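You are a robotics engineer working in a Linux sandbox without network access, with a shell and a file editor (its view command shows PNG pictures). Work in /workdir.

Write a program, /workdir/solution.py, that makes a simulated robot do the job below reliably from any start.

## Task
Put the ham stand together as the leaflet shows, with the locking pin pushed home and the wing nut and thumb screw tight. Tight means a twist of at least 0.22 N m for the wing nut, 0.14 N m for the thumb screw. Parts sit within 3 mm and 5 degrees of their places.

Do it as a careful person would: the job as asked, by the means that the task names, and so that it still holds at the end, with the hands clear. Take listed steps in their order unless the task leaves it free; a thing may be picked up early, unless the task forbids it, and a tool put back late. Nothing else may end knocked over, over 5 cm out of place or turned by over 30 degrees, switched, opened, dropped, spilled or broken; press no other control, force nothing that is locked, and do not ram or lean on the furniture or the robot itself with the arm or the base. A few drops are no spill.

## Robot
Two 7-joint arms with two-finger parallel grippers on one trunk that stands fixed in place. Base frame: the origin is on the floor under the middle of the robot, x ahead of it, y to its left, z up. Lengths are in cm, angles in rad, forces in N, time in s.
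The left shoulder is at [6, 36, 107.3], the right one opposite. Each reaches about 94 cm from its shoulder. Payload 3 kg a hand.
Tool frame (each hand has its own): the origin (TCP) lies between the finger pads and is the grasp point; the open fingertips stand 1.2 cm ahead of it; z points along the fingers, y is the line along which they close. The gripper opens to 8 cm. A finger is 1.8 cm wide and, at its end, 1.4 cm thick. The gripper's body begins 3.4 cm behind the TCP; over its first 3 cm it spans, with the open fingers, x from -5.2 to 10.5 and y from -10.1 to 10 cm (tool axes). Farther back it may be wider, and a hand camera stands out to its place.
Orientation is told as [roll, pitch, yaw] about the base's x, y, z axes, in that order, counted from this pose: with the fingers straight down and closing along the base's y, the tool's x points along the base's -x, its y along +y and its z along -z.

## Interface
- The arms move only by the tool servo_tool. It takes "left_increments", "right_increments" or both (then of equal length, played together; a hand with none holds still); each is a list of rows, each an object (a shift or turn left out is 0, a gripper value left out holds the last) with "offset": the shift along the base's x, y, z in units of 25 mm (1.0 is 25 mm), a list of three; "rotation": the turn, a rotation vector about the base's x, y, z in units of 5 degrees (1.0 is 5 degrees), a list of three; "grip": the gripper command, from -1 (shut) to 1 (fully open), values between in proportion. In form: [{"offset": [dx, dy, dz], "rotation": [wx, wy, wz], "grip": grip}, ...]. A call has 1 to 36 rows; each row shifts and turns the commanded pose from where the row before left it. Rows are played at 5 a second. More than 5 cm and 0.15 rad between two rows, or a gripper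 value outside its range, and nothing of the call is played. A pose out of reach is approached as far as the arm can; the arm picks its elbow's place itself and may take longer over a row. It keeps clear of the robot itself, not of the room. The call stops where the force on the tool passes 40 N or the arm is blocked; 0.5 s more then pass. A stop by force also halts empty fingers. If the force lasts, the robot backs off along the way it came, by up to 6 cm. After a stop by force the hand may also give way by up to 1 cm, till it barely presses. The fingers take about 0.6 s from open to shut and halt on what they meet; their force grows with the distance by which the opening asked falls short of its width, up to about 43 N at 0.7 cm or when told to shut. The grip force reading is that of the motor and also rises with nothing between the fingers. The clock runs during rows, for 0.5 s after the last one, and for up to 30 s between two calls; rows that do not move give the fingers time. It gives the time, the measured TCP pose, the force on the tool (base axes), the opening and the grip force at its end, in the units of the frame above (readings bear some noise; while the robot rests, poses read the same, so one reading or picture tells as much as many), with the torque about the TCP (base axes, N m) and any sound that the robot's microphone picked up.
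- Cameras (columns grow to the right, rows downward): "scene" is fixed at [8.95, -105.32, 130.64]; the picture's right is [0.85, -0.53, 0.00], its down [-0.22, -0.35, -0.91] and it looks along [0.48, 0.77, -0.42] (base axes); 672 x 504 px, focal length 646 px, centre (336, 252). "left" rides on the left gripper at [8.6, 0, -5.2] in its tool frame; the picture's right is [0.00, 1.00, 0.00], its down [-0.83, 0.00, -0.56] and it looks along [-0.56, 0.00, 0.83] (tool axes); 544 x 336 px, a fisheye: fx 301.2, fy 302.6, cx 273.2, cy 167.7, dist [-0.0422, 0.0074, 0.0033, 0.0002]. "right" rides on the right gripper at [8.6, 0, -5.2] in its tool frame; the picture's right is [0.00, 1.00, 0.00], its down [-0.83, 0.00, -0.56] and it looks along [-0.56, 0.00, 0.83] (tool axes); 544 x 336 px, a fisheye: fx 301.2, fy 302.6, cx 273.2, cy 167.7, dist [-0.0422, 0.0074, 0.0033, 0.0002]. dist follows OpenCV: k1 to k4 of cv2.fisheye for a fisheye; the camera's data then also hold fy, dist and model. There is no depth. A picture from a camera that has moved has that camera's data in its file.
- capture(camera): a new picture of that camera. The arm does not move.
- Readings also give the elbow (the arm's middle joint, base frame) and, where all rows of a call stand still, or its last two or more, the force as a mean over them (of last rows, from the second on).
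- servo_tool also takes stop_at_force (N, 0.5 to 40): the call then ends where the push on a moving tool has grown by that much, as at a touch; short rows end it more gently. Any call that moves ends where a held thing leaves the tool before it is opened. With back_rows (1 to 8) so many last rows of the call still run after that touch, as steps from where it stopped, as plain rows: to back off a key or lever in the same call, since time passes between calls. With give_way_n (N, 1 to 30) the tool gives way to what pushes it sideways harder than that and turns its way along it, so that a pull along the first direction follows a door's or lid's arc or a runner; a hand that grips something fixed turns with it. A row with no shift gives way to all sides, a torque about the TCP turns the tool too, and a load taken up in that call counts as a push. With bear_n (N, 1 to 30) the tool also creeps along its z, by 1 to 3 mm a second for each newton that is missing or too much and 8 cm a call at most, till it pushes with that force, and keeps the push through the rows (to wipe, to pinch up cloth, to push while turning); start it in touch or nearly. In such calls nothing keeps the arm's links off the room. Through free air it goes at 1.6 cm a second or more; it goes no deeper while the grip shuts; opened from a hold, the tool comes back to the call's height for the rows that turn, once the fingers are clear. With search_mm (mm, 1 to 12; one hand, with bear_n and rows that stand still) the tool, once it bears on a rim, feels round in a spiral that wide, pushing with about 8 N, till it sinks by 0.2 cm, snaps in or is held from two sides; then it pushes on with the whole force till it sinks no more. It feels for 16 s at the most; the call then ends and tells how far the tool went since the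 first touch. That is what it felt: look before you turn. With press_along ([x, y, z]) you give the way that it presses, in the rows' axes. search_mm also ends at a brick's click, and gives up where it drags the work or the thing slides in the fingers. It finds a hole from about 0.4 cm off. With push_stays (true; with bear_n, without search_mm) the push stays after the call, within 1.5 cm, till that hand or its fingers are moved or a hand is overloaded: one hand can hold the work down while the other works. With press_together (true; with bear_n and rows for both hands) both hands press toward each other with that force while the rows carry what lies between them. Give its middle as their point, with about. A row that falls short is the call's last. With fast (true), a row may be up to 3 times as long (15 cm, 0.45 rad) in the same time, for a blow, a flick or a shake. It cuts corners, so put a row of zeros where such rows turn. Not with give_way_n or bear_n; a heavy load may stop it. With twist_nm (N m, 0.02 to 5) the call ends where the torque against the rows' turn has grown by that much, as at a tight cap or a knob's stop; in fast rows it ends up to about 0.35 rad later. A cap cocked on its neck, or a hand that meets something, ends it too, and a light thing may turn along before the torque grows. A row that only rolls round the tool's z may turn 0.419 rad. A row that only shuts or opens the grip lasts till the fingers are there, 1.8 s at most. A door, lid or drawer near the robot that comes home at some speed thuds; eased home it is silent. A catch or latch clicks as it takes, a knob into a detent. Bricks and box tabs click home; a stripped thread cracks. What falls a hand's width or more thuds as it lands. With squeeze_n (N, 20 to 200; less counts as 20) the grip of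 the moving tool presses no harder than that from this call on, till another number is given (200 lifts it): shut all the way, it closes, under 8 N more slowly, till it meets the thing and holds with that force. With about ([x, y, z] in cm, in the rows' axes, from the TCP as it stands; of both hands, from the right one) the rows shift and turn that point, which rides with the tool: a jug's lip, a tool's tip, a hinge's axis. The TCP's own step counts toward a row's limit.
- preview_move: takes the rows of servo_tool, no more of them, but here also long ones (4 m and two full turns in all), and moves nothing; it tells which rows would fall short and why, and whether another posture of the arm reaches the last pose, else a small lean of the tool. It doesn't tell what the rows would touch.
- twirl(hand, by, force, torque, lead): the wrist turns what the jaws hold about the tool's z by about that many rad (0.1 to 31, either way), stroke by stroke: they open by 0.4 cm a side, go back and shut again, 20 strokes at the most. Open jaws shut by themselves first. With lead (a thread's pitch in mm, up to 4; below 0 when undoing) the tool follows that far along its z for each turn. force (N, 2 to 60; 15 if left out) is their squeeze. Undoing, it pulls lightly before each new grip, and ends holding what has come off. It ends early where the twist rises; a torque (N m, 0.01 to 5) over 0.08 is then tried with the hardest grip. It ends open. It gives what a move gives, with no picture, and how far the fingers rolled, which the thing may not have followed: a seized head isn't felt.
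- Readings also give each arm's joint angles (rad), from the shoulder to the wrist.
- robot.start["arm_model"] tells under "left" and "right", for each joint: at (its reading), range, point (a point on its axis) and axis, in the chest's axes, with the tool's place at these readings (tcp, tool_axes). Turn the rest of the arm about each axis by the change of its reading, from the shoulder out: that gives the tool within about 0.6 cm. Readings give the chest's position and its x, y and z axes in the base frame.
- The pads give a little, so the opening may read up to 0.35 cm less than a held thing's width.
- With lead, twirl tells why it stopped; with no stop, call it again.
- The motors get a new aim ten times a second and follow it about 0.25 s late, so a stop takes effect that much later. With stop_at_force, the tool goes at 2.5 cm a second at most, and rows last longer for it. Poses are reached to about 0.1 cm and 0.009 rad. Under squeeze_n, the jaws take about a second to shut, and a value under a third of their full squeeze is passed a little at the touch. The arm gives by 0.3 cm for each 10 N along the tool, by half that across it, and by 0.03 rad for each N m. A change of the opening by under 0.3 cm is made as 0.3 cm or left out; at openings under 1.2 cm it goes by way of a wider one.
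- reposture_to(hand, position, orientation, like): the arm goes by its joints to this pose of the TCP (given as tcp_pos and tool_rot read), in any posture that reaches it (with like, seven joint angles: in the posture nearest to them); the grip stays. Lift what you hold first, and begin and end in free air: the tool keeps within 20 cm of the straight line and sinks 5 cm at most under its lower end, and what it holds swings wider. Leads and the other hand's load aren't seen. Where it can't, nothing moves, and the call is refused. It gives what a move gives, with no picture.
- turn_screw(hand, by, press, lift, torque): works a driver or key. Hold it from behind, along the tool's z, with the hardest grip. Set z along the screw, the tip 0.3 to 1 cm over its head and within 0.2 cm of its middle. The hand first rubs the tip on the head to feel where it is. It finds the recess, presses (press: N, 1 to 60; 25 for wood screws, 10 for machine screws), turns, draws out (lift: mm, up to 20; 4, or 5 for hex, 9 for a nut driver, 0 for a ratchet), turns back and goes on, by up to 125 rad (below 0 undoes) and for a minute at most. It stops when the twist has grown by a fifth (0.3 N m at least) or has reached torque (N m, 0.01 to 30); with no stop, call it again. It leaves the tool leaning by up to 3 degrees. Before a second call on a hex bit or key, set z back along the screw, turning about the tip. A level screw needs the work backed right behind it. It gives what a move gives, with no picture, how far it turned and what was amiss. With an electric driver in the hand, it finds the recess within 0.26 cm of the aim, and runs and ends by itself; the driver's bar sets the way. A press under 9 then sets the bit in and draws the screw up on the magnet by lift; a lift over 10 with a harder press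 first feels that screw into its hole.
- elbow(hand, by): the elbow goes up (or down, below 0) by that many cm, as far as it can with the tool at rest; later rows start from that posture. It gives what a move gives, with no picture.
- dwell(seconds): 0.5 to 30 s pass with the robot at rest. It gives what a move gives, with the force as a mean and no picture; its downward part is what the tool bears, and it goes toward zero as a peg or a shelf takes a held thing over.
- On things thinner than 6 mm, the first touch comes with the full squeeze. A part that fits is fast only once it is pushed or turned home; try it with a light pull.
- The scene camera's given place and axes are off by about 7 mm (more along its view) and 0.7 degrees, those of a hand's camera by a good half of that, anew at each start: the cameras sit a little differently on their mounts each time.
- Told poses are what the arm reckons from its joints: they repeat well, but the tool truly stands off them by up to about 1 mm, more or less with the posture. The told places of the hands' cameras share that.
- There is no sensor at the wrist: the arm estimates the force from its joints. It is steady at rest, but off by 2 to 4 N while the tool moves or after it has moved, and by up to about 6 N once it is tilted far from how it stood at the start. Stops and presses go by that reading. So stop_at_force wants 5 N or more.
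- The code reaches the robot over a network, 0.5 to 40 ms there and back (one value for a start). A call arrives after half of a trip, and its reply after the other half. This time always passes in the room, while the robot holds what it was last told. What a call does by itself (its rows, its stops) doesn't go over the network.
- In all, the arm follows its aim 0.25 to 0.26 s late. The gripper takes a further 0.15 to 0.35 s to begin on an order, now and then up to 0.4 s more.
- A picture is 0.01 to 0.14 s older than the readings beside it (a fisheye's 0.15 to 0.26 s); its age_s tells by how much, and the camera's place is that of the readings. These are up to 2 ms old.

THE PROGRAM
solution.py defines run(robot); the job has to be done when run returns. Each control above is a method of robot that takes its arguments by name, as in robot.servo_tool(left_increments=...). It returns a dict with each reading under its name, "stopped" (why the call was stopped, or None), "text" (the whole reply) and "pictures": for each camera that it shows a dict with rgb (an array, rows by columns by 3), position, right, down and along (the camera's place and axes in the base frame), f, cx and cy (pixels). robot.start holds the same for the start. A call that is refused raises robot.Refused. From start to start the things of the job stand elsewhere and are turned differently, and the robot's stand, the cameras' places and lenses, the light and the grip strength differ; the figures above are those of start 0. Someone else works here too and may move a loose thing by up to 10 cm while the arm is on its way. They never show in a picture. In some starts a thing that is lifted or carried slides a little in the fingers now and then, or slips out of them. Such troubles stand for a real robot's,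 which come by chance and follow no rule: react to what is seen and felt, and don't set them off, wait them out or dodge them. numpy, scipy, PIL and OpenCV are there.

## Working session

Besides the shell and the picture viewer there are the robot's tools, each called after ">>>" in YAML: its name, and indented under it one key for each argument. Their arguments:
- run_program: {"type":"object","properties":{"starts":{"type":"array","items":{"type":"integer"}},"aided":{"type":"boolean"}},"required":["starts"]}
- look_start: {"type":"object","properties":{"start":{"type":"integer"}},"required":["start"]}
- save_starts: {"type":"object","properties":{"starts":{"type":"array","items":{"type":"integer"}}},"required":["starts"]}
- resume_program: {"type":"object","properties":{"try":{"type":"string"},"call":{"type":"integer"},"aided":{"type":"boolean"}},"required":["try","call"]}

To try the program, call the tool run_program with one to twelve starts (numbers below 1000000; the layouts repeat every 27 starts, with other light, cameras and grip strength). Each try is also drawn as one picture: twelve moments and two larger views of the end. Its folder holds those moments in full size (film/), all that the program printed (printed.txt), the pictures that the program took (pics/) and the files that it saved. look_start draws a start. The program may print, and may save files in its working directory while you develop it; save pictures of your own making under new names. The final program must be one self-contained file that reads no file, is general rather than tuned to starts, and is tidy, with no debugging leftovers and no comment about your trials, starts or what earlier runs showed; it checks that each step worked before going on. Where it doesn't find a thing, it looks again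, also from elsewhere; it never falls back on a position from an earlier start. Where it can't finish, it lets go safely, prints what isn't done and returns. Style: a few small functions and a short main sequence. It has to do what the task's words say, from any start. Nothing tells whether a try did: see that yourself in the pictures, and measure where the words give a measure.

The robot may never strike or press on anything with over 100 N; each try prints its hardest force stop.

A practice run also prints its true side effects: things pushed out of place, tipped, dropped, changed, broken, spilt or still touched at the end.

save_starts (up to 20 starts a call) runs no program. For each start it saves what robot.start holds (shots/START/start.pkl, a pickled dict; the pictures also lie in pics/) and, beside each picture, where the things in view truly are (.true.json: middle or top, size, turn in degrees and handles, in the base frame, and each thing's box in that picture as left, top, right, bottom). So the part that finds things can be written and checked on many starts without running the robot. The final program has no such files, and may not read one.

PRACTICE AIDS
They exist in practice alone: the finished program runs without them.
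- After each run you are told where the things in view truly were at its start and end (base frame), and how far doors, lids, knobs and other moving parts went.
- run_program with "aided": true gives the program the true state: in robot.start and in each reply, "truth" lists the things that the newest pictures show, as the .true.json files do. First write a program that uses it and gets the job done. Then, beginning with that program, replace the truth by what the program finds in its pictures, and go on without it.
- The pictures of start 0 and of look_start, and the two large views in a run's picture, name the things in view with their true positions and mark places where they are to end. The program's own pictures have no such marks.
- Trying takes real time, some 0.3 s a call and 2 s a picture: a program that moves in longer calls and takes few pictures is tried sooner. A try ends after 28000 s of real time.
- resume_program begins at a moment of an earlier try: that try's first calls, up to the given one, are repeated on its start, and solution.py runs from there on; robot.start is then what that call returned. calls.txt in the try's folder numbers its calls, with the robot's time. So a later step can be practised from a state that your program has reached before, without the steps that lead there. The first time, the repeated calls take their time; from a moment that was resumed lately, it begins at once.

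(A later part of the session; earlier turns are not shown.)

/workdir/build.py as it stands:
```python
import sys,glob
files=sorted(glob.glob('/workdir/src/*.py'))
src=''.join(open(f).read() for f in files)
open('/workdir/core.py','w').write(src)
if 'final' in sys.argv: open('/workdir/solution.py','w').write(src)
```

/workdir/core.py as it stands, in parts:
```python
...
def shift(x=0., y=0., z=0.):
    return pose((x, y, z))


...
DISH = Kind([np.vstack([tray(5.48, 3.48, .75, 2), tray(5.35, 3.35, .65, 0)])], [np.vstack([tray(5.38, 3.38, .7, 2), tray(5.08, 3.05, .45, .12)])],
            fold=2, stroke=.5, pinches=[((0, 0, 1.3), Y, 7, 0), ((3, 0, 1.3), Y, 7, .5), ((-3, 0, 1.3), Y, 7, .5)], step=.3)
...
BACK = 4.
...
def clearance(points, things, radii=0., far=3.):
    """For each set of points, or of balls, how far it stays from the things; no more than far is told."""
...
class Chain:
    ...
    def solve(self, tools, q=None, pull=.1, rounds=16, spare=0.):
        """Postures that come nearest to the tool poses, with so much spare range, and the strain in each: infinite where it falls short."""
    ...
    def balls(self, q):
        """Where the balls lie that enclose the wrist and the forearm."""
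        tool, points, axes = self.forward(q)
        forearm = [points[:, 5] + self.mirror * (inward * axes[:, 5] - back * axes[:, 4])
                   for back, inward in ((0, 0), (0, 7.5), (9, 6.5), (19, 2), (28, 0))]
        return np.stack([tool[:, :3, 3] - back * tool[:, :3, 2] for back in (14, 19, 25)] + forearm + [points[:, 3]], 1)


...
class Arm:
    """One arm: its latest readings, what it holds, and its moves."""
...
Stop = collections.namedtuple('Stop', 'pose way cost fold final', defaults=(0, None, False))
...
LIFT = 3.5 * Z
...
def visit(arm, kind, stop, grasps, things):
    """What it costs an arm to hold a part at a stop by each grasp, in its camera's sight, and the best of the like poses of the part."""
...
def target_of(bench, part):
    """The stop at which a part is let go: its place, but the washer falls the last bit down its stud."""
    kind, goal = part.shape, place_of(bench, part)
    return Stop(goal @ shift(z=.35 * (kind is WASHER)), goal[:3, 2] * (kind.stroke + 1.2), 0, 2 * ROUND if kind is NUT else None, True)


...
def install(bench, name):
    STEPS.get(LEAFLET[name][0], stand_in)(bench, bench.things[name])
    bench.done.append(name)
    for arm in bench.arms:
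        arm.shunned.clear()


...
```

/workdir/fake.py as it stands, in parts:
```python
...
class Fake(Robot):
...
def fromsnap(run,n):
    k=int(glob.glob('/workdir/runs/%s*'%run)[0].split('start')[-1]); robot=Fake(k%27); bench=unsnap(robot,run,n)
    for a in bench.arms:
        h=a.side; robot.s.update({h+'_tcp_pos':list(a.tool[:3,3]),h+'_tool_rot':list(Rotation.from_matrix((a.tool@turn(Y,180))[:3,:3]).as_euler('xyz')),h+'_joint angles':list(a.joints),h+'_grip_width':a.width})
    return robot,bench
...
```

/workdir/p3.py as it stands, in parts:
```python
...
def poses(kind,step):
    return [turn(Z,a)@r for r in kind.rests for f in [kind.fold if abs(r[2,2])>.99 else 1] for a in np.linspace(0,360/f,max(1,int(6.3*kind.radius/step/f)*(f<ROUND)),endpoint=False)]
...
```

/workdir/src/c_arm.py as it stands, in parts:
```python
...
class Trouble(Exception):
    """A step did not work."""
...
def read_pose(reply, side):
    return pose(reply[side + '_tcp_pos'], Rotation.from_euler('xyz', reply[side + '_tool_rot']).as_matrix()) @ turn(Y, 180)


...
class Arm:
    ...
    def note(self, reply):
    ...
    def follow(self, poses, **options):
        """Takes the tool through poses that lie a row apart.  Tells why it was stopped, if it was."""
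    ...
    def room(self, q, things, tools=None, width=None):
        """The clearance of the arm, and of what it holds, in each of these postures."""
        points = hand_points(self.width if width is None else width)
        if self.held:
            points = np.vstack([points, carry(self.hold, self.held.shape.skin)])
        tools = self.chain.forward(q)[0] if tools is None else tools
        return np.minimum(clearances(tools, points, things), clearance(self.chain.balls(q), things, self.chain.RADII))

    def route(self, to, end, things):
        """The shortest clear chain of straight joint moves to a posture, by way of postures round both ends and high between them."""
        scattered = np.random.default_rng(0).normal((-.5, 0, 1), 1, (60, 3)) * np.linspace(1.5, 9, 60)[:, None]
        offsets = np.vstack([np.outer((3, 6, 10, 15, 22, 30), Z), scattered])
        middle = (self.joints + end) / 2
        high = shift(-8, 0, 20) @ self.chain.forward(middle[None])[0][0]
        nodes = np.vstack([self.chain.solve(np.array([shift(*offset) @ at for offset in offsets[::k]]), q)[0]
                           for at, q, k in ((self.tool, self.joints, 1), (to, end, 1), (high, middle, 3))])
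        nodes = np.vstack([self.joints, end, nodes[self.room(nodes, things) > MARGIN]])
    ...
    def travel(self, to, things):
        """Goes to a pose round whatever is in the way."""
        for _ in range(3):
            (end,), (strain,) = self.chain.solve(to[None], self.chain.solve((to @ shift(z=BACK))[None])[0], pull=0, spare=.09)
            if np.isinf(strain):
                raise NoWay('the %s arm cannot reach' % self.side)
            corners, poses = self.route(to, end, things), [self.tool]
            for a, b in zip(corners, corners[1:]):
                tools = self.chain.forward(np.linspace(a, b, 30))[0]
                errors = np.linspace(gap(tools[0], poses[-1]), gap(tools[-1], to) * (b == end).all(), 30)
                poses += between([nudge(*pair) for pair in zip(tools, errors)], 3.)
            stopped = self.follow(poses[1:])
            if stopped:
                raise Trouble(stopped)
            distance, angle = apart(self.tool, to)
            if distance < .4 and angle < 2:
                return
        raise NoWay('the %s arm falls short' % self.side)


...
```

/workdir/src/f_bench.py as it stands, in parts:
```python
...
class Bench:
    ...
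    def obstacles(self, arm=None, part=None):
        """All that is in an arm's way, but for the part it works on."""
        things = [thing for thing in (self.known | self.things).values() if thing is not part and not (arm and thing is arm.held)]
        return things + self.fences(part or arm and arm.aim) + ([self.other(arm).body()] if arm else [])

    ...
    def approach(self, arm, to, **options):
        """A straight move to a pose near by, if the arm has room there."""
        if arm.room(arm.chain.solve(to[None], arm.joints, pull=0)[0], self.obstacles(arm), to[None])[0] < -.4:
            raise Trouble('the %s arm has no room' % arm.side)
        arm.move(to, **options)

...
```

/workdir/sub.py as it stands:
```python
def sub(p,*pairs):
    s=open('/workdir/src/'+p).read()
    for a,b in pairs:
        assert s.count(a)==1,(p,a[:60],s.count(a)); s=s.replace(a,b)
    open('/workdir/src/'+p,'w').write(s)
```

```bash
cd /workdir; cp keep/final_v4.py solution.py; cat runs/052*/printed.txt
```

```text
park right [-0.16 -0.73 -0.26  2.48 -0.18  1.38 -0.31] [ 36.02 -51.94 116.02] plan [-0.49 -0.7   0.    2.48 -0.    1.36 -0.48]
there right [ 0.51  0.63  0.08  1.03 -0.04  1.48 -3.09] [ 68.01   2.41 111.94] plan [ 0.55  0.63  0.    1.04  0.    1.48 -3.11]
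elbow right [ 0.51  0.63  0.08  1.03 -0.04  1.48 -3.09] [ 67.97   2.46 111.97] plan [ 0.56  0.63  0.    1.03  0.    1.48 -3.11]
   moved [0.07 0.  ] None 16.6 clock: 16.6 / left_tcp_pos: [35.98, 52.02, 116.0] / left_tool_rot: [0.002, 0.0, 0.0] / left_contact_force: [0.5, -0.6, -0.6] / left_wrist_torque: [-0.02, 0.07, -0.23] / l
elbow right [ 0.51  0.63  0.08  1.03 -0.04  1.48 -3.09] [ 67.98   2.46 111.97] plan [ 0.56  0.63  0.    1.03  0.    1.48 -3.11]
   moved [0.01 0.  ] None 17.4 clock: 17.4 / left_tcp_pos: [35.98, 52.02, 116.0] / left_tool_rot: [0.002, 0.0, 0.0] / left_contact_force: [0.5, -0.6, -0.6] / left_wrist_torque: [-0.01, 0.07, -0.23] / l
down right [ 0.5   0.62  0.08  1.07 -0.05  1.46 -3.09] [ 67.96   2.46 110.99] plan [ 0.56  0.62  0.    1.07  0.    1.45 -3.11]
there right [-0.17 -0.72 -0.24  2.48 -0.16  1.38 -0.33] [ 36.05 -51.96 115.98] plan [-0.49 -0.7   0.    2.48 -0.    1.36 -0.49]
elbow right [-0.4  -0.7  -0.07  2.48 -0.05  1.36 -0.44] [ 36.06 -51.93 115.99] plan [-0.49 -0.7   0.    2.48 -0.    1.36 -0.49]
   moved [0.03 0.13] None 27.0 clock: 27.0 / left_tcp_pos: [35.99, 52.04, 115.98] / left_tool_rot: [0.002, 0.0, 0.0] / left_contact_force: [-0.1, -0.9, -0.4] / left_wrist_torque: [0.12, 0.09, -0.08] / 
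elbow right [-0.39 -0.7  -0.07  2.48 -0.05  1.36 -0.44] [ 36.04 -51.97 115.98] plan [-0.49 -0.7   0.    2.48 -0.    1.36 -0.49]
   moved [0.05 0.06] None 27.8 clock: 27.8 / left_tcp_pos: [35.99, 52.02, 116.0] / left_tool_rot: [0.002, 0.0, 0.0] / left_contact_force: [-0.8, -1.2, -0.1] / left_wrist_torque: [0.13, 0.01, -0.08] / l
down right [-0.39 -0.7  -0.07  2.51 -0.05  1.34 -0.44] [ 36.03 -51.95 114.96] plan [-0.49 -0.7   0.    2.51 -0.    1.33 -0.49]
Traceback (most recent call last):
  File "solution.py", line 8, in run
    arm.travel(to,[b.other(arm).body()]); tell('there',arm)
    ~~~~~~~~~~^^^^^^^^^^^^^^^^^^^^^^^^^^
  File "/workdir/core.py", line 597, in travel
    raise NoWay('the %s arm cannot reach' % self.side)
core.NoWay: the left arm cannot reach
```

```bash
cd /workdir; export OMP_NUM_THREADS=1; cat > x40.py <<'E'
"how close does the drifted arm come to things while travelling?"
import sys
import fake
from fake import *
_tr=Arm.travel; _fo=Arm.follow
def tr(self,to,things):
    CUR['things']=things
    try: return _tr(self,to,things)
    finally: CUR['things']=None
def fo(self,poses,**o):
    if CUR.get('things') and len(poses):
        q=self.joints[None]; qs=[]
        for p in poses: q=self.robot.ch[self.side].solve(p[None],q,pull=0,rounds=3)[0]; qs.append(q[0])
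        qs=np.array(qs); th=[t for t in CUR['things'] if t.name!='fence']
        r=clearance(self.chain.balls(qs),th,self.chain.RADII); k=r.argmin()
        if r[k]<.2:
            who=min(th,key=lambda t:clearance(self.chain.balls(qs[k:k+1]),[t],self.chain.RADII)[0]).name
            CUR['txt']+='<%s %s %.1f sw%.1f/%.1f %d/%d>'%(self.side[0],who[:5],r[k],qs[k,2],self.joints[2],k,len(poses))
    return _fo(self,poses,**o)
Arm.travel=tr; Arm.follow=fo
exec(open('t15.py').read())
E
(timeout 560 python x40.py all 0 1 2 3 4 5 6 7 8 9 10 11 12 > /tmp/o1 2>&1 &  timeout 560 python x40.py all 13 14 15 16 17 18 19 20 21 22 23 24 25 26 > /tmp/o2 2>&1; wait); cat /tmp/o1 /tmp/o2 | python -c "
import sys,re
for l in sys.stdin: print(l.split()[0], ' '.join(m for m in re.findall(r'\w\w\w:\S*?<.*?>(?:\S*?<.*?>)*|FAIL',l)))"
```

```text
0 
1 
2 
3 
4 
5 thu:r<r wing  -0.5 sw0.7/0.3 35/36> FAIL thu:r<r wing  -0.7 sw0.8/0.4 33/35> FAIL
6 
7 
8 
9 
13 thu:r<r wing  -0.2 sw0.7/0.3 41/42>1<r wing  -0.2 sw0.7/0.7 0/31>
14 
15 
16 
17 
18 
19 
20 
21 
22 
23 
```

```bash
cd /workdir; export OMP_NUM_THREADS=1; cat > p.py <<'E'
from sub import sub
sub('c_arm.py',
('''    def route(self, to, end, things):''','''    def sags(self, poses, things):
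        """At which poses of a way the elbow, left to itself, would have swung out and brought the arm too near something."""
        q = [self.joints]
        for at in poses:
            q.append(self.chain.solve(at[None], q[-1], pull=0, rounds=3)[0][0])
        q = np.array(q[1:])
        return np.flatnonzero((abs(q[:, 2]) > .45) & (clearance(self.chain.balls(q), things, self.chain.RADII) < .3))

    def raise_elbow(self):
        self.note(self.robot.elbow(hand=self.side, by=20))

    def route(self, to, end, things):'''),
('''            stopped = self.follow(poses[1:])
            if stopped:
                raise Trouble(stopped)
''','''            for count, piece in enumerate(np.split(poses[1:], (self.sags(poses[1:], things)[:1] - 6).clip(0))):
                if count:
                    self.raise_elbow()
                stopped = self.follow(piece)
                if stopped:
                    raise Trouble(stopped)
'''))
sub('f_bench.py',
('''        if arm.room(arm.chain.solve(to[None], arm.joints, pull=0)[0], self.obstacles(arm), to[None])[0] < -.4:
''','''        things = self.obstacles(arm)
        if len(arm.sags([to], things)):
            arm.raise_elbow()
        if arm.room(arm.chain.solve(to[None], arm.joints, pull=0)[0], things, to[None])[0] < -.4:
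'''))
E
python p.py; python build.py; cat >> fake.py <<'E'
def _elb(s,hand,by):
    s.n+=1; CUR['txt']=CUR.get('txt','')+'^'; T=read_pose(s.s,hand); q=np.array(s.s[hand+'_joint angles'])
    s.s[hand+'_joint angles']=list(s.ch[hand].solve(T[None],q,pull=.2,rounds=16)[0][0])
    return dict(s.s,stopped=None,text='')
Fake.elbow=_elb
E
grep -n "class Robot" -A22 harness.py | cut -c1-220
(timeout 560 python x40.py all 5 17 > /tmp/o1 2>&1 &  timeout 560 python x40.py all 13 2 > /tmp/o2 2>&1; wait); cat /tmp/o1 /tmp/o2
```

```text
9:class Robot:
10-    def __init__(s,r): s.r=r; s.start=r.start; s.Refused=r.Refused; s.n=0; s.truth={}; s.texts=[]; s.up(r.start)
11-    def up(s,r):
12-        for t in r.get('truth',[]) or []: s.truth[t['name'],round(t['centre'][1]/4) if 'block' in t['name'] else 0]=t
13-        s.last={**s.__dict__.get("last",{}),**r}
14-    def __getattr__(s,k):
15-        f=getattr(s.r,k)
16-        def g(**kw):
17-            r=f(**kw); s.n+=1; s.up(r)
18-            ex=[l for l in r['text'].split('\n') if l.strip() and 'joints allow' not in l and not l.startswith(('left_','right_','chest','clock','head','stops so far'))]
19-            ex=[l.replace("the commanded pose now lies on the row's line, as far along as the tool got","").replace("the force on the tool changed by as much as was asked","force") for l in ex]
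20-            if ex and k not in('capture','preview_move'): print('   [%d %s] %s'%(s.n,k,' | '.join(ex)[:400]))
21-            return r
22-        return g
23-def dumps(o):
24-    f=io.BytesIO(); p=pickle.Pickler(f); ids={id(v):k for k,v in SHAPES.items()}
25-    p.persistent_id=lambda x:'robot' if isinstance(x,Robot) else ids.get(id(x)); p.dump(o); return f.getvalue()
26-def loads(b,robot=None):
27-    u=pickle.Unpickler(io.BytesIO(b)); u.persistent_load=lambda k:robot if k=='robot' else SHAPES[k]; return u.load()
28-LOG=[]; CUR={}
29-_init=View.__init__
30-def init(s,arm):
31-    _init(s,arm); b=CUR.get('bench')
5 43s  fir:r30(9) sec:r45(8)r15 spi:r0 dis:r0 upr:l15 pin:l30H0 col:r~30 was:r0 win:l28(7)^^Tr80Wr16 thu:r^0Tr200Wr0
17 50s  fir:l0(9)r0 sec:l30(8)r0 spi:r0 dis:l0 upr:l0 pin:l30H0 col:l15 was:r0 win:l28(7)Tr80Wr0 thu:r0Tr200Wr0
13 58s  fir:l15 sec:l0(10)r15 spi:r16 dis:l0 upr:l0 pin:l30(8)H0 col:l0 was:r0 win:l28(14)^^Tr80Wl10 thu:r^1Tr200Wr0
2 82s  SLIDE fir:r15 sec:l30 spi:l1 dis:l1 upr:l15 pin:r30H30 col:l~30 was:r0 win:SHOVEl11(12)r15(12)Tr80Wr23 thu:r0Tr200Wr0
```

```bash
cd /workdir; export OMP_NUM_THREADS=1; cat > x41.py <<'E'
import sys
import fake
from fake import *
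_s=Arm.sags
def sg(self,poses,things):
    r=_s(self,poses,things)
    if len(r):
        at=poses[r[0]]; q=self.joints[None]
        for p in poses[:r[0]+1]: q=self.chain.solve(p[None],q,pull=0,rounds=3)[0]
        qp=self.chain.solve(at[None])[0]
        f=lambda q:[(t.name,round(float(c),1)) for t in things for c in clearance(self.chain.balls(q),[t],self.chain.RADII) if c<1.5]
        print(self.side,CUR['name'],r,len(poses),'drift',q.round(2),f(q),'plan',qp.round(2),f(qp))
    return r
Arm.sags=sg
exec(open('t15.py').read())
E
timeout 560 python x41.py all 5
```

```text
left wing nut [22 23 24 25 26] 27 drift [[-0.8   1.01  1.15  1.75  0.62  0.94 -1.94]] [('fence', -0.6)] plan [[-0.18  0.6   0.29  1.69  1.27  1.36 -2.2 ]] [('fence', -0.6)]
left wing nut [0 1] 15 drift [[-0.54  0.7   0.73  1.72  1.28  1.22 -2.24]] [('fence', -1.3)] plan [[-0.23  0.59  0.33  1.71  1.48  1.4  -2.27]] [('fence', -1.3)]
right thumb screw [34 35] 36 drift [[ 0.04  0.93  0.74  1.38 -0.66  1.08 -2.78]] [('wing nut', -0.2), ('collar', 1.0), ('upright', 1.4)] plan [[ 0.56  0.77 -0.    1.41 -0.    0.96 -3.1 ]] [('collar', 1.1), ('upright', 1.4)]
5 40s  fir:r30(9) sec:r45(8)r15 spi:r0 dis:r0 upr:l15 pin:l30H0 col:r~30 was:r0 win:l28(7)^^Tr80Wr16 thu:r^0Tr200Wr0
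```

```bash
cd /workdir; export OMP_NUM_THREADS=1; cat > p.py <<'E'
from sub import sub
sub('c_arm.py',
('''        """At which poses of a way the elbow, left to itself, would have swung out and brought the arm too near something."""''',
 '''        """At which poses of a way the elbow, left to itself, would have swung out and brought the forearm too near something."""'''),
('''(clearance(self.chain.balls(q), things, self.chain.RADII) < .3))''','''(clearance(self.chain.balls(q)[:, 3:], things, self.chain.RADII[3:]) < .3))'''))
E
python p.py; python build.py; timeout 560 python x41.py all 5 > /tmp/o1 2>&1 &
cd /workdir; export OMP_NUM_THREADS=1; sleep 2; ls runs/050_start1043 | head -30; grep -n -E "INSTALL|Trouble|pick|at " runs/050_start1043/trace.txt | cut -c1-200 | tail -32; wait; cat /tmp/o1
```

```text
calls.txt
film
film.png
log.pkl
pics
printed.txt
snap174.pkl
snap236.pkl
snap285.pkl
snap336.pkl
snap399.pkl
snap418.pkl
snap469.pkl
snap483.pkl
snap535.pkl
snap599.pkl
snap612.pkl
snap677.pkl
snap690.pkl
snap77.pkl
snap93.pkl
solution.py
trace.txt
41: 174  524  664 INSTALL first block
42: 174  524  665   pick first block left cost 8.0 w6.00 at [0.   0.18 2.08] z [ 0.   -0.71 -0.71] to [64.  4. 84.]
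59: 201  573  732   pick first block right cost 0.7 w6.00 at [ 0.  -0.4  3.4] z [ 0.  0. -1.] to [ 64. -26.  83.]
81: 236  624  799 INSTALL second block
82: 236  624  801   pick second block left cost 8.0 w6.00 at [ 0.   -0.3   2.15] z [ 0.    0.5  -0.87] to [64. -6. 84.]
98: 266  671  864   pick second block right cost 3.6 w6.00 at [ 0.  -0.1  2.2] z [ 0.  0. -1.] to [ 74. -26.  83.]
106: 285  705  901 RESULT second block dropped at [44.6 -1.1  7.8]
107: 285  705  901 RESULT Trouble: the second block has slipped out
108: 285  705  901    at run:44 work:1868 install:1853 stand_in:1554 offer:1548 hover:15 hover:1373 travel:998 travel:602 follow:24
120: 336  834 1051 INSTALL second block
121: 336  834 1052   pick second block right cost 6.5 w6.00 at [0.   0.28 3.18] z [ 0.   -0.97 -0.26] to [64.  4. 84.]
139: 364  875 1111   pick second block right cost 3.6 w6.00 at [ 0.  -0.4  3.4] z [ 0.  0. -1.] to [ 73. -26.  83.]
161: 399  921 1174 INSTALL spike
162: 399  921 1174   pick spike right cost 0.9 w2.36 at [0.   0.   2.95] z [ 0.  0. -1.] to [ 69. -26.  81.]
170: 418  953 1211 RESULT spike dropped at [52.8 -2.8  6.3]
171: 418  953 1211 RESULT Trouble: the spike has slipped out
172: 418  953 1211    at run:44 work:1868 install:1853 stand_in:1554 offer:1548 hover:15 hover:1373 travel:998 travel:602 follow:24
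184: 469 1084 1366 INSTALL spike
185: 469 1084 1369   pick spike right cost 6.8 w2.36 at [0.28 0.   2.83] z [-0.71  0.   -0.71] to [64.  4. 83.]
194: 483 1115 1404 RESULT Trouble: the spike has slipped out
195: 483 1115 1404    at run:44 work:1868 install:1853 stand_in:1554 offer:1547 fetch:1519 put_down:1402 hover:15 hover:1373 travel:998 travel:602 follow:18 follow:497 play:490 note:486
206: 535 1242 1555 INSTALL spike
207: 535 1242 1556   pick spike right cost 8.6 w2.36 at [0.92 0.   2.8 ] z [-0.97  0.   -0.26] to [64.  4. 83.]
223: 565 1293 1625   pick spike right cost 0.8 w2.36 at [0.   0.   2.95] z [ 0.  0. -1.] to [ 69. -26.  81.]
245: 599 1339 1690 INSTALL dish
246: 599 1339 1691   pick dish left cost 3.0 w7.00 at [0. 0. 2.] z [ 0.  0. -1.] to [ 69. -14.  82.]
253: 612 1363 1717 RESULT Trouble: the left arm cannot reach
254: 612 1363 1717    at run:44 work:1868 install:1853 stand_in:1554 offer:1548 hover:15 hover:1373 travel:998 travel:596
275: 677 1523 1911 INSTALL dish
276: 677 1523 1911   pick dish left cost 3.3 w7.00 at [0. 0. 2.] z [ 0.  0. -1.] to [ 69. -14.  82.]
283: 690 1548 1937 RESULT Trouble: the left arm cannot reach
284: 690 1548 1937    at run:44 work:1868 install:1853 stand_in:1554 offer:1548 hover:15 hover:1373 travel:998 travel:596
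right thumb screw [34 35] 36 drift [[ 0.04  0.93  0.74  1.38 -0.66  1.08 -2.78]] [('wing nut', -0.2), ('collar', 1.0), ('upright', 1.4)] plan [[ 0.56  0.77 -0.    1.41 -0.    0.96 -3.1 ]] [('collar', 1.1), ('upright', 1.4)]
5 39s  fir:r30(9) sec:r45(8)r15 spi:r0 dis:r0 upr:l15 pin:l30H0 col:r~30 was:r0 win:l28(7)Tr80Wr16 thu:r^0Tr200Wr0
```

```bash
cd /workdir; export OMP_NUM_THREADS=1; cat > x42.py <<'E'
from fake import *
import warnings; warnings.simplefilter('ignore')
core.rough_fit=lambda*a:0
for n in (599,677):
    robot,b=fromsnap('050_start1043',n); b.dice=np.random.default_rng(0); b.misses=0; CUR.update(bench=b,txt='')
    d=b.things['dish']; t=target_of(b,d)
    for arm in b.arms:
        src=visit(arm,DISH,Stop(d.pose,LIFT),DISH.grasps,b.obstacles(None,d))[0]; c,l=visit(arm,DISH,t,DISH.grasps,b.obstacles(None,d))
        k=np.argsort(src+c)[:3]; print(n,arm.side,[(round(src[i],1),round(c[i],1),DISH.grasps[i].tool[:3,2].round(2)) for i in k])
        if np.isfinite(c[k[0]]):
            tool=shift(*t.way)@l[k[0]]@DISH.grasps[k[0]].tool; print('   hover q',arm.chain.solve(tool[None])[0].round(2),'behind',arm.chain.solve((tool@shift(z=BACK))[None]), 'up4',arm.chain.solve((shift(z=2)@tool)[None])[1])
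    _s=core.seize
    core.seize=lambda bench,arm,part,grasp:(setattr(arm.robot,'want',grasp.width),_s(bench,arm,part,grasp))
    try: install(b,'dish'); print('ok',CUR['txt'])
    except Trouble as e: print('FAIL',e)
    core.seize=_s
E
python x42.py
```

```text
599 left [(np.float64(1.6), np.float64(1.5), array([ 0.,  0., -1.])), (np.float64(1.6), np.float64(2.8), array([ 0.,  0., -1.])), (np.float64(2.4), np.float64(2.4), array([ 0.,  0., -1.]))]
   hover q [[ 0.64  1.05  0.    0.96  0.    1.13 -0.96]] behind (array([[ 0.638,  1.121,  0.   ,  0.942,  0.001,  1.077, -0.961]]), array([0.08])) up4 [0.058]
599 right [(np.float64(inf), np.float64(14.5), array([ 0.,  0., -1.])), (np.float64(inf), np.float64(1.0), array([ 0.,  0., -1.])), (np.float64(inf), np.float64(1.8), array([ 0.,  0., -1.]))]
   hover q [[ 0.34  0.63 -0.    1.74 -0.    0.78 -1.2 ]] behind (array([[ 0.339,  0.702, -0.   ,  1.729, -0.001,  0.711, -1.204]]), array([0.001])) up4 [0.]
ok 
677 left [(np.float64(1.8), np.float64(1.5), array([ 0.,  0., -1.])), (np.float64(1.8), np.float64(2.9), array([ 0.,  0., -1.])), (np.float64(2.1), np.float64(2.9), array([-0.26,  0.  , -0.97]))]
   hover q [[ 0.64  1.06 -0.    0.96 -0.    1.13 -0.96]] behind (array([[ 0.64 ,  1.123, -0.001,  0.938, -0.001,  1.08 , -0.959]]), array([0.084])) up4 [0.063]
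677 right [(np.float64(inf), np.float64(14.5), array([ 0.,  0., -1.])), (np.float64(inf), np.float64(1.0), array([ 0.,  0., -1.])), (np.float64(inf), np.float64(1.8), array([ 0.,  0., -1.]))]
   hover q [[ 0.34  0.63  0.    1.74  0.    0.77 -1.21]] behind (array([[ 0.337,  0.701,  0.001,  1.731,  0.001,  0.709, -1.207]]), array([0.001])) up4 [0.]
ok 
```

```bash
cd /workdir; export OMP_NUM_THREADS=1; python build.py final; cp solution.py keep/final_v5.py; rm -rf keep/src_v5; cp -r src keep/src_v5
head -24 solution.py; grep -n -E "print\(|open\(|pickle|truth|import " solution.py; grep -n -i -E "trial|start [0-9]|layout|debug|todo|run [0-9]" solution.py; awk 'length>160' solution.py | wc -l
python - <<'E'
import ast,re
s=open('/workdir/solution.py').read(); t=ast.parse(s)
names=[n.name for n in ast.walk(t) if isinstance(n,(ast.FunctionDef,ast.ClassDef))]+[x.id for n in t.body if isinstance(n,ast.Assign) for tg in n.targets for x in ast.walk(tg) if isinstance(x,ast.Name)]
print('unused:',[n for n in names if len(re.findall(r'\b%s\b'%n,s))<2])
E
cat smoke.py | head -20; (timeout 500 python t15.py all 10 11 12 24 25 26 > /tmp/o1 2>&1 &  timeout 500 python t15.py all 4 8 14 19 22 > /tmp/o2 2>&1; wait); cat /tmp/o1 /tmp/o2
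```

```text
"""Puts the ham stand together as its leaflet shows.  Lengths in cm; a pose is a 4 x 4 matrix."""
import collections
import contextlib
import functools
import itertools
import operator

import cv2
import numpy as np
from scipy.sparse.csgraph import dijkstra
from scipy.spatial import ConvexHull
from scipy.spatial.transform import Rotation

X, Y, Z = np.eye(3)
first_of = operator.itemgetter(0)


# ---------------------------------------------------------------- poses

def pose(at=(0, 0, 0), axes=None):
    out = np.eye(4)
    out[:3, 3] = at
    if axes is not None:
        out[:3, :3] = axes
2:import collections
3:import contextlib
4:import functools
5:import itertools
6:import operator
8:import cv2
9:import numpy as np
10:from scipy.sparse.csgraph import dijkstra
11:from scipy.spatial import ConvexHull
12:from scipy.spatial.transform import Rotation
1924:            print('Trouble:', trouble)
1928:    print('Not done: ' + ', '.join(bench.to_do()) if bench.to_do() else 'The ham stand is together.')
1
unused: ['run']
"offline smoke test of solution.py through the dv wrapper: smoke.py START"
import sys,os; sys.path.insert(0,'/workdir')
s=int(sys.argv[1]); os.makedirs('/tmp/w_start%d'%s,exist_ok=True); os.chdir('/tmp/w_start%d'%s)
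from fake import *
import warnings; warnings.simplefilter('ignore')
core.rough_fit=lambda*a:0
_s=core.seize
def seize(b,arm,p,g): arm.robot.r.want=g.width; _s(b,arm,p,g)
core.seize=seize
_f=Fake.servo_tool
def servo(s,**k):
    if k.get('bear_n') and 'bench' in CUR:
        for a in CUR['bench'].arms:
            if a.held and a.side+'_increments' in k and a.held.name in('pin','wing nut','thumb screw'):
                d=offset(CUR['bench'],a.held)[0]-dict(p=0,w=.9,t=.8)[a.held.name[0]]
                for _ in range(4): _f(s,**{a.side+'_increments':[dict(offset=list(np.array(k['press_along'])*d/10))]})
    return _f(s,**k)
Fake.servo_tool=servo
import dv
Arm.twist=lambda a,n:float(n==2)
10 54s  fir:l1(9)r30 sec:l30(8)r0 spi:r15 dis:l30 upr:l14 pin:l30H0 col:l15 was:r0 win:l15Tr80Wl16 thu:r19(17)r9Tr200Wr0
11 45s  fir:r30 sec:r45(7)r15 spi:r0 dis:r30 upr:l30 pin:l30(9)H0 col:r~30 was:r0 win:l27(8)Tr80Wr0 thu:r0Tr200Wr0
12 66s  fir:l14(11)r15 sec:l45r0 spi:l1r0 dis:l15r0 upr:l7(13)r15 pin:l29H0 col:l~30 was:r1 win:l2l29(7)Tr80Wl16 thu:r15Tr200Wr0
24 50s  fir:l0(8)r15 sec:l[upr]0l0r30 spi:r0 dis:r14 upr:l0 pin:l30(7)H0 col:r15 was:r~0 win:r1Tr80Wr10 thu:r15Tr200Wr0
25 44s  SLIDE fir:r0 sec:l30 spi:l1 dis:r0 upr:l45 pin:r30H45 col:r0 was:r1 win:r43(8)Tr60Wr0 thu:r0Tr200Wr0
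26 41s  fir:r15(8) sec:r30(9)r0 spi:r1 dis:r0 upr:l45 pin:l30H0 col:r~15 was:r1(12) win:r28(8)Tr80Wr10 thu:r53Tr200Wr0
4 55s  SLIDE fir:l0 sec:l15 spi:l0 dis:l1 upr:l15 pin:r30H30 col:l15 was:r~1(12) win:l28(11)Tr80Wr10 thu:r1Tr200Wr0
8 58s  fir:r30(10) sec:l[upr]1l0r0 spi:r1 dis:l30r0 upr:l15 pin:l30(8)H0 col:r~30 was:r0 win:l28(7)Tr80Wr10 thu:l23Tr200Wr0
14 65s  fir:r15 sec:r30(7)r0 spi:r1 dis:r0 upr:l15 pin:l30H0 col:r~15 was:r0 win:r3(10)l44(8)Tr80Wl10 thu:SHOVEr53Tr200Wr0
19 66s  SLIDE fir:l15(7)r0 sec:l30(8)r0 spi:l0r0 dis:l15 upr:l7(11) pin:l30H0 col:l15 was:r0 win:l2l29(7)Tr80Wr0 thu:l15Tr200Wr0
22 65s  SLIDE fir:l0 sec:l15 spi:l0 dis:l1 upr:l15 pin:r30H30 col:l15 was:r0 win:l2l29(9)Tr80Wr10 thu:r0Tr200Wr0
```

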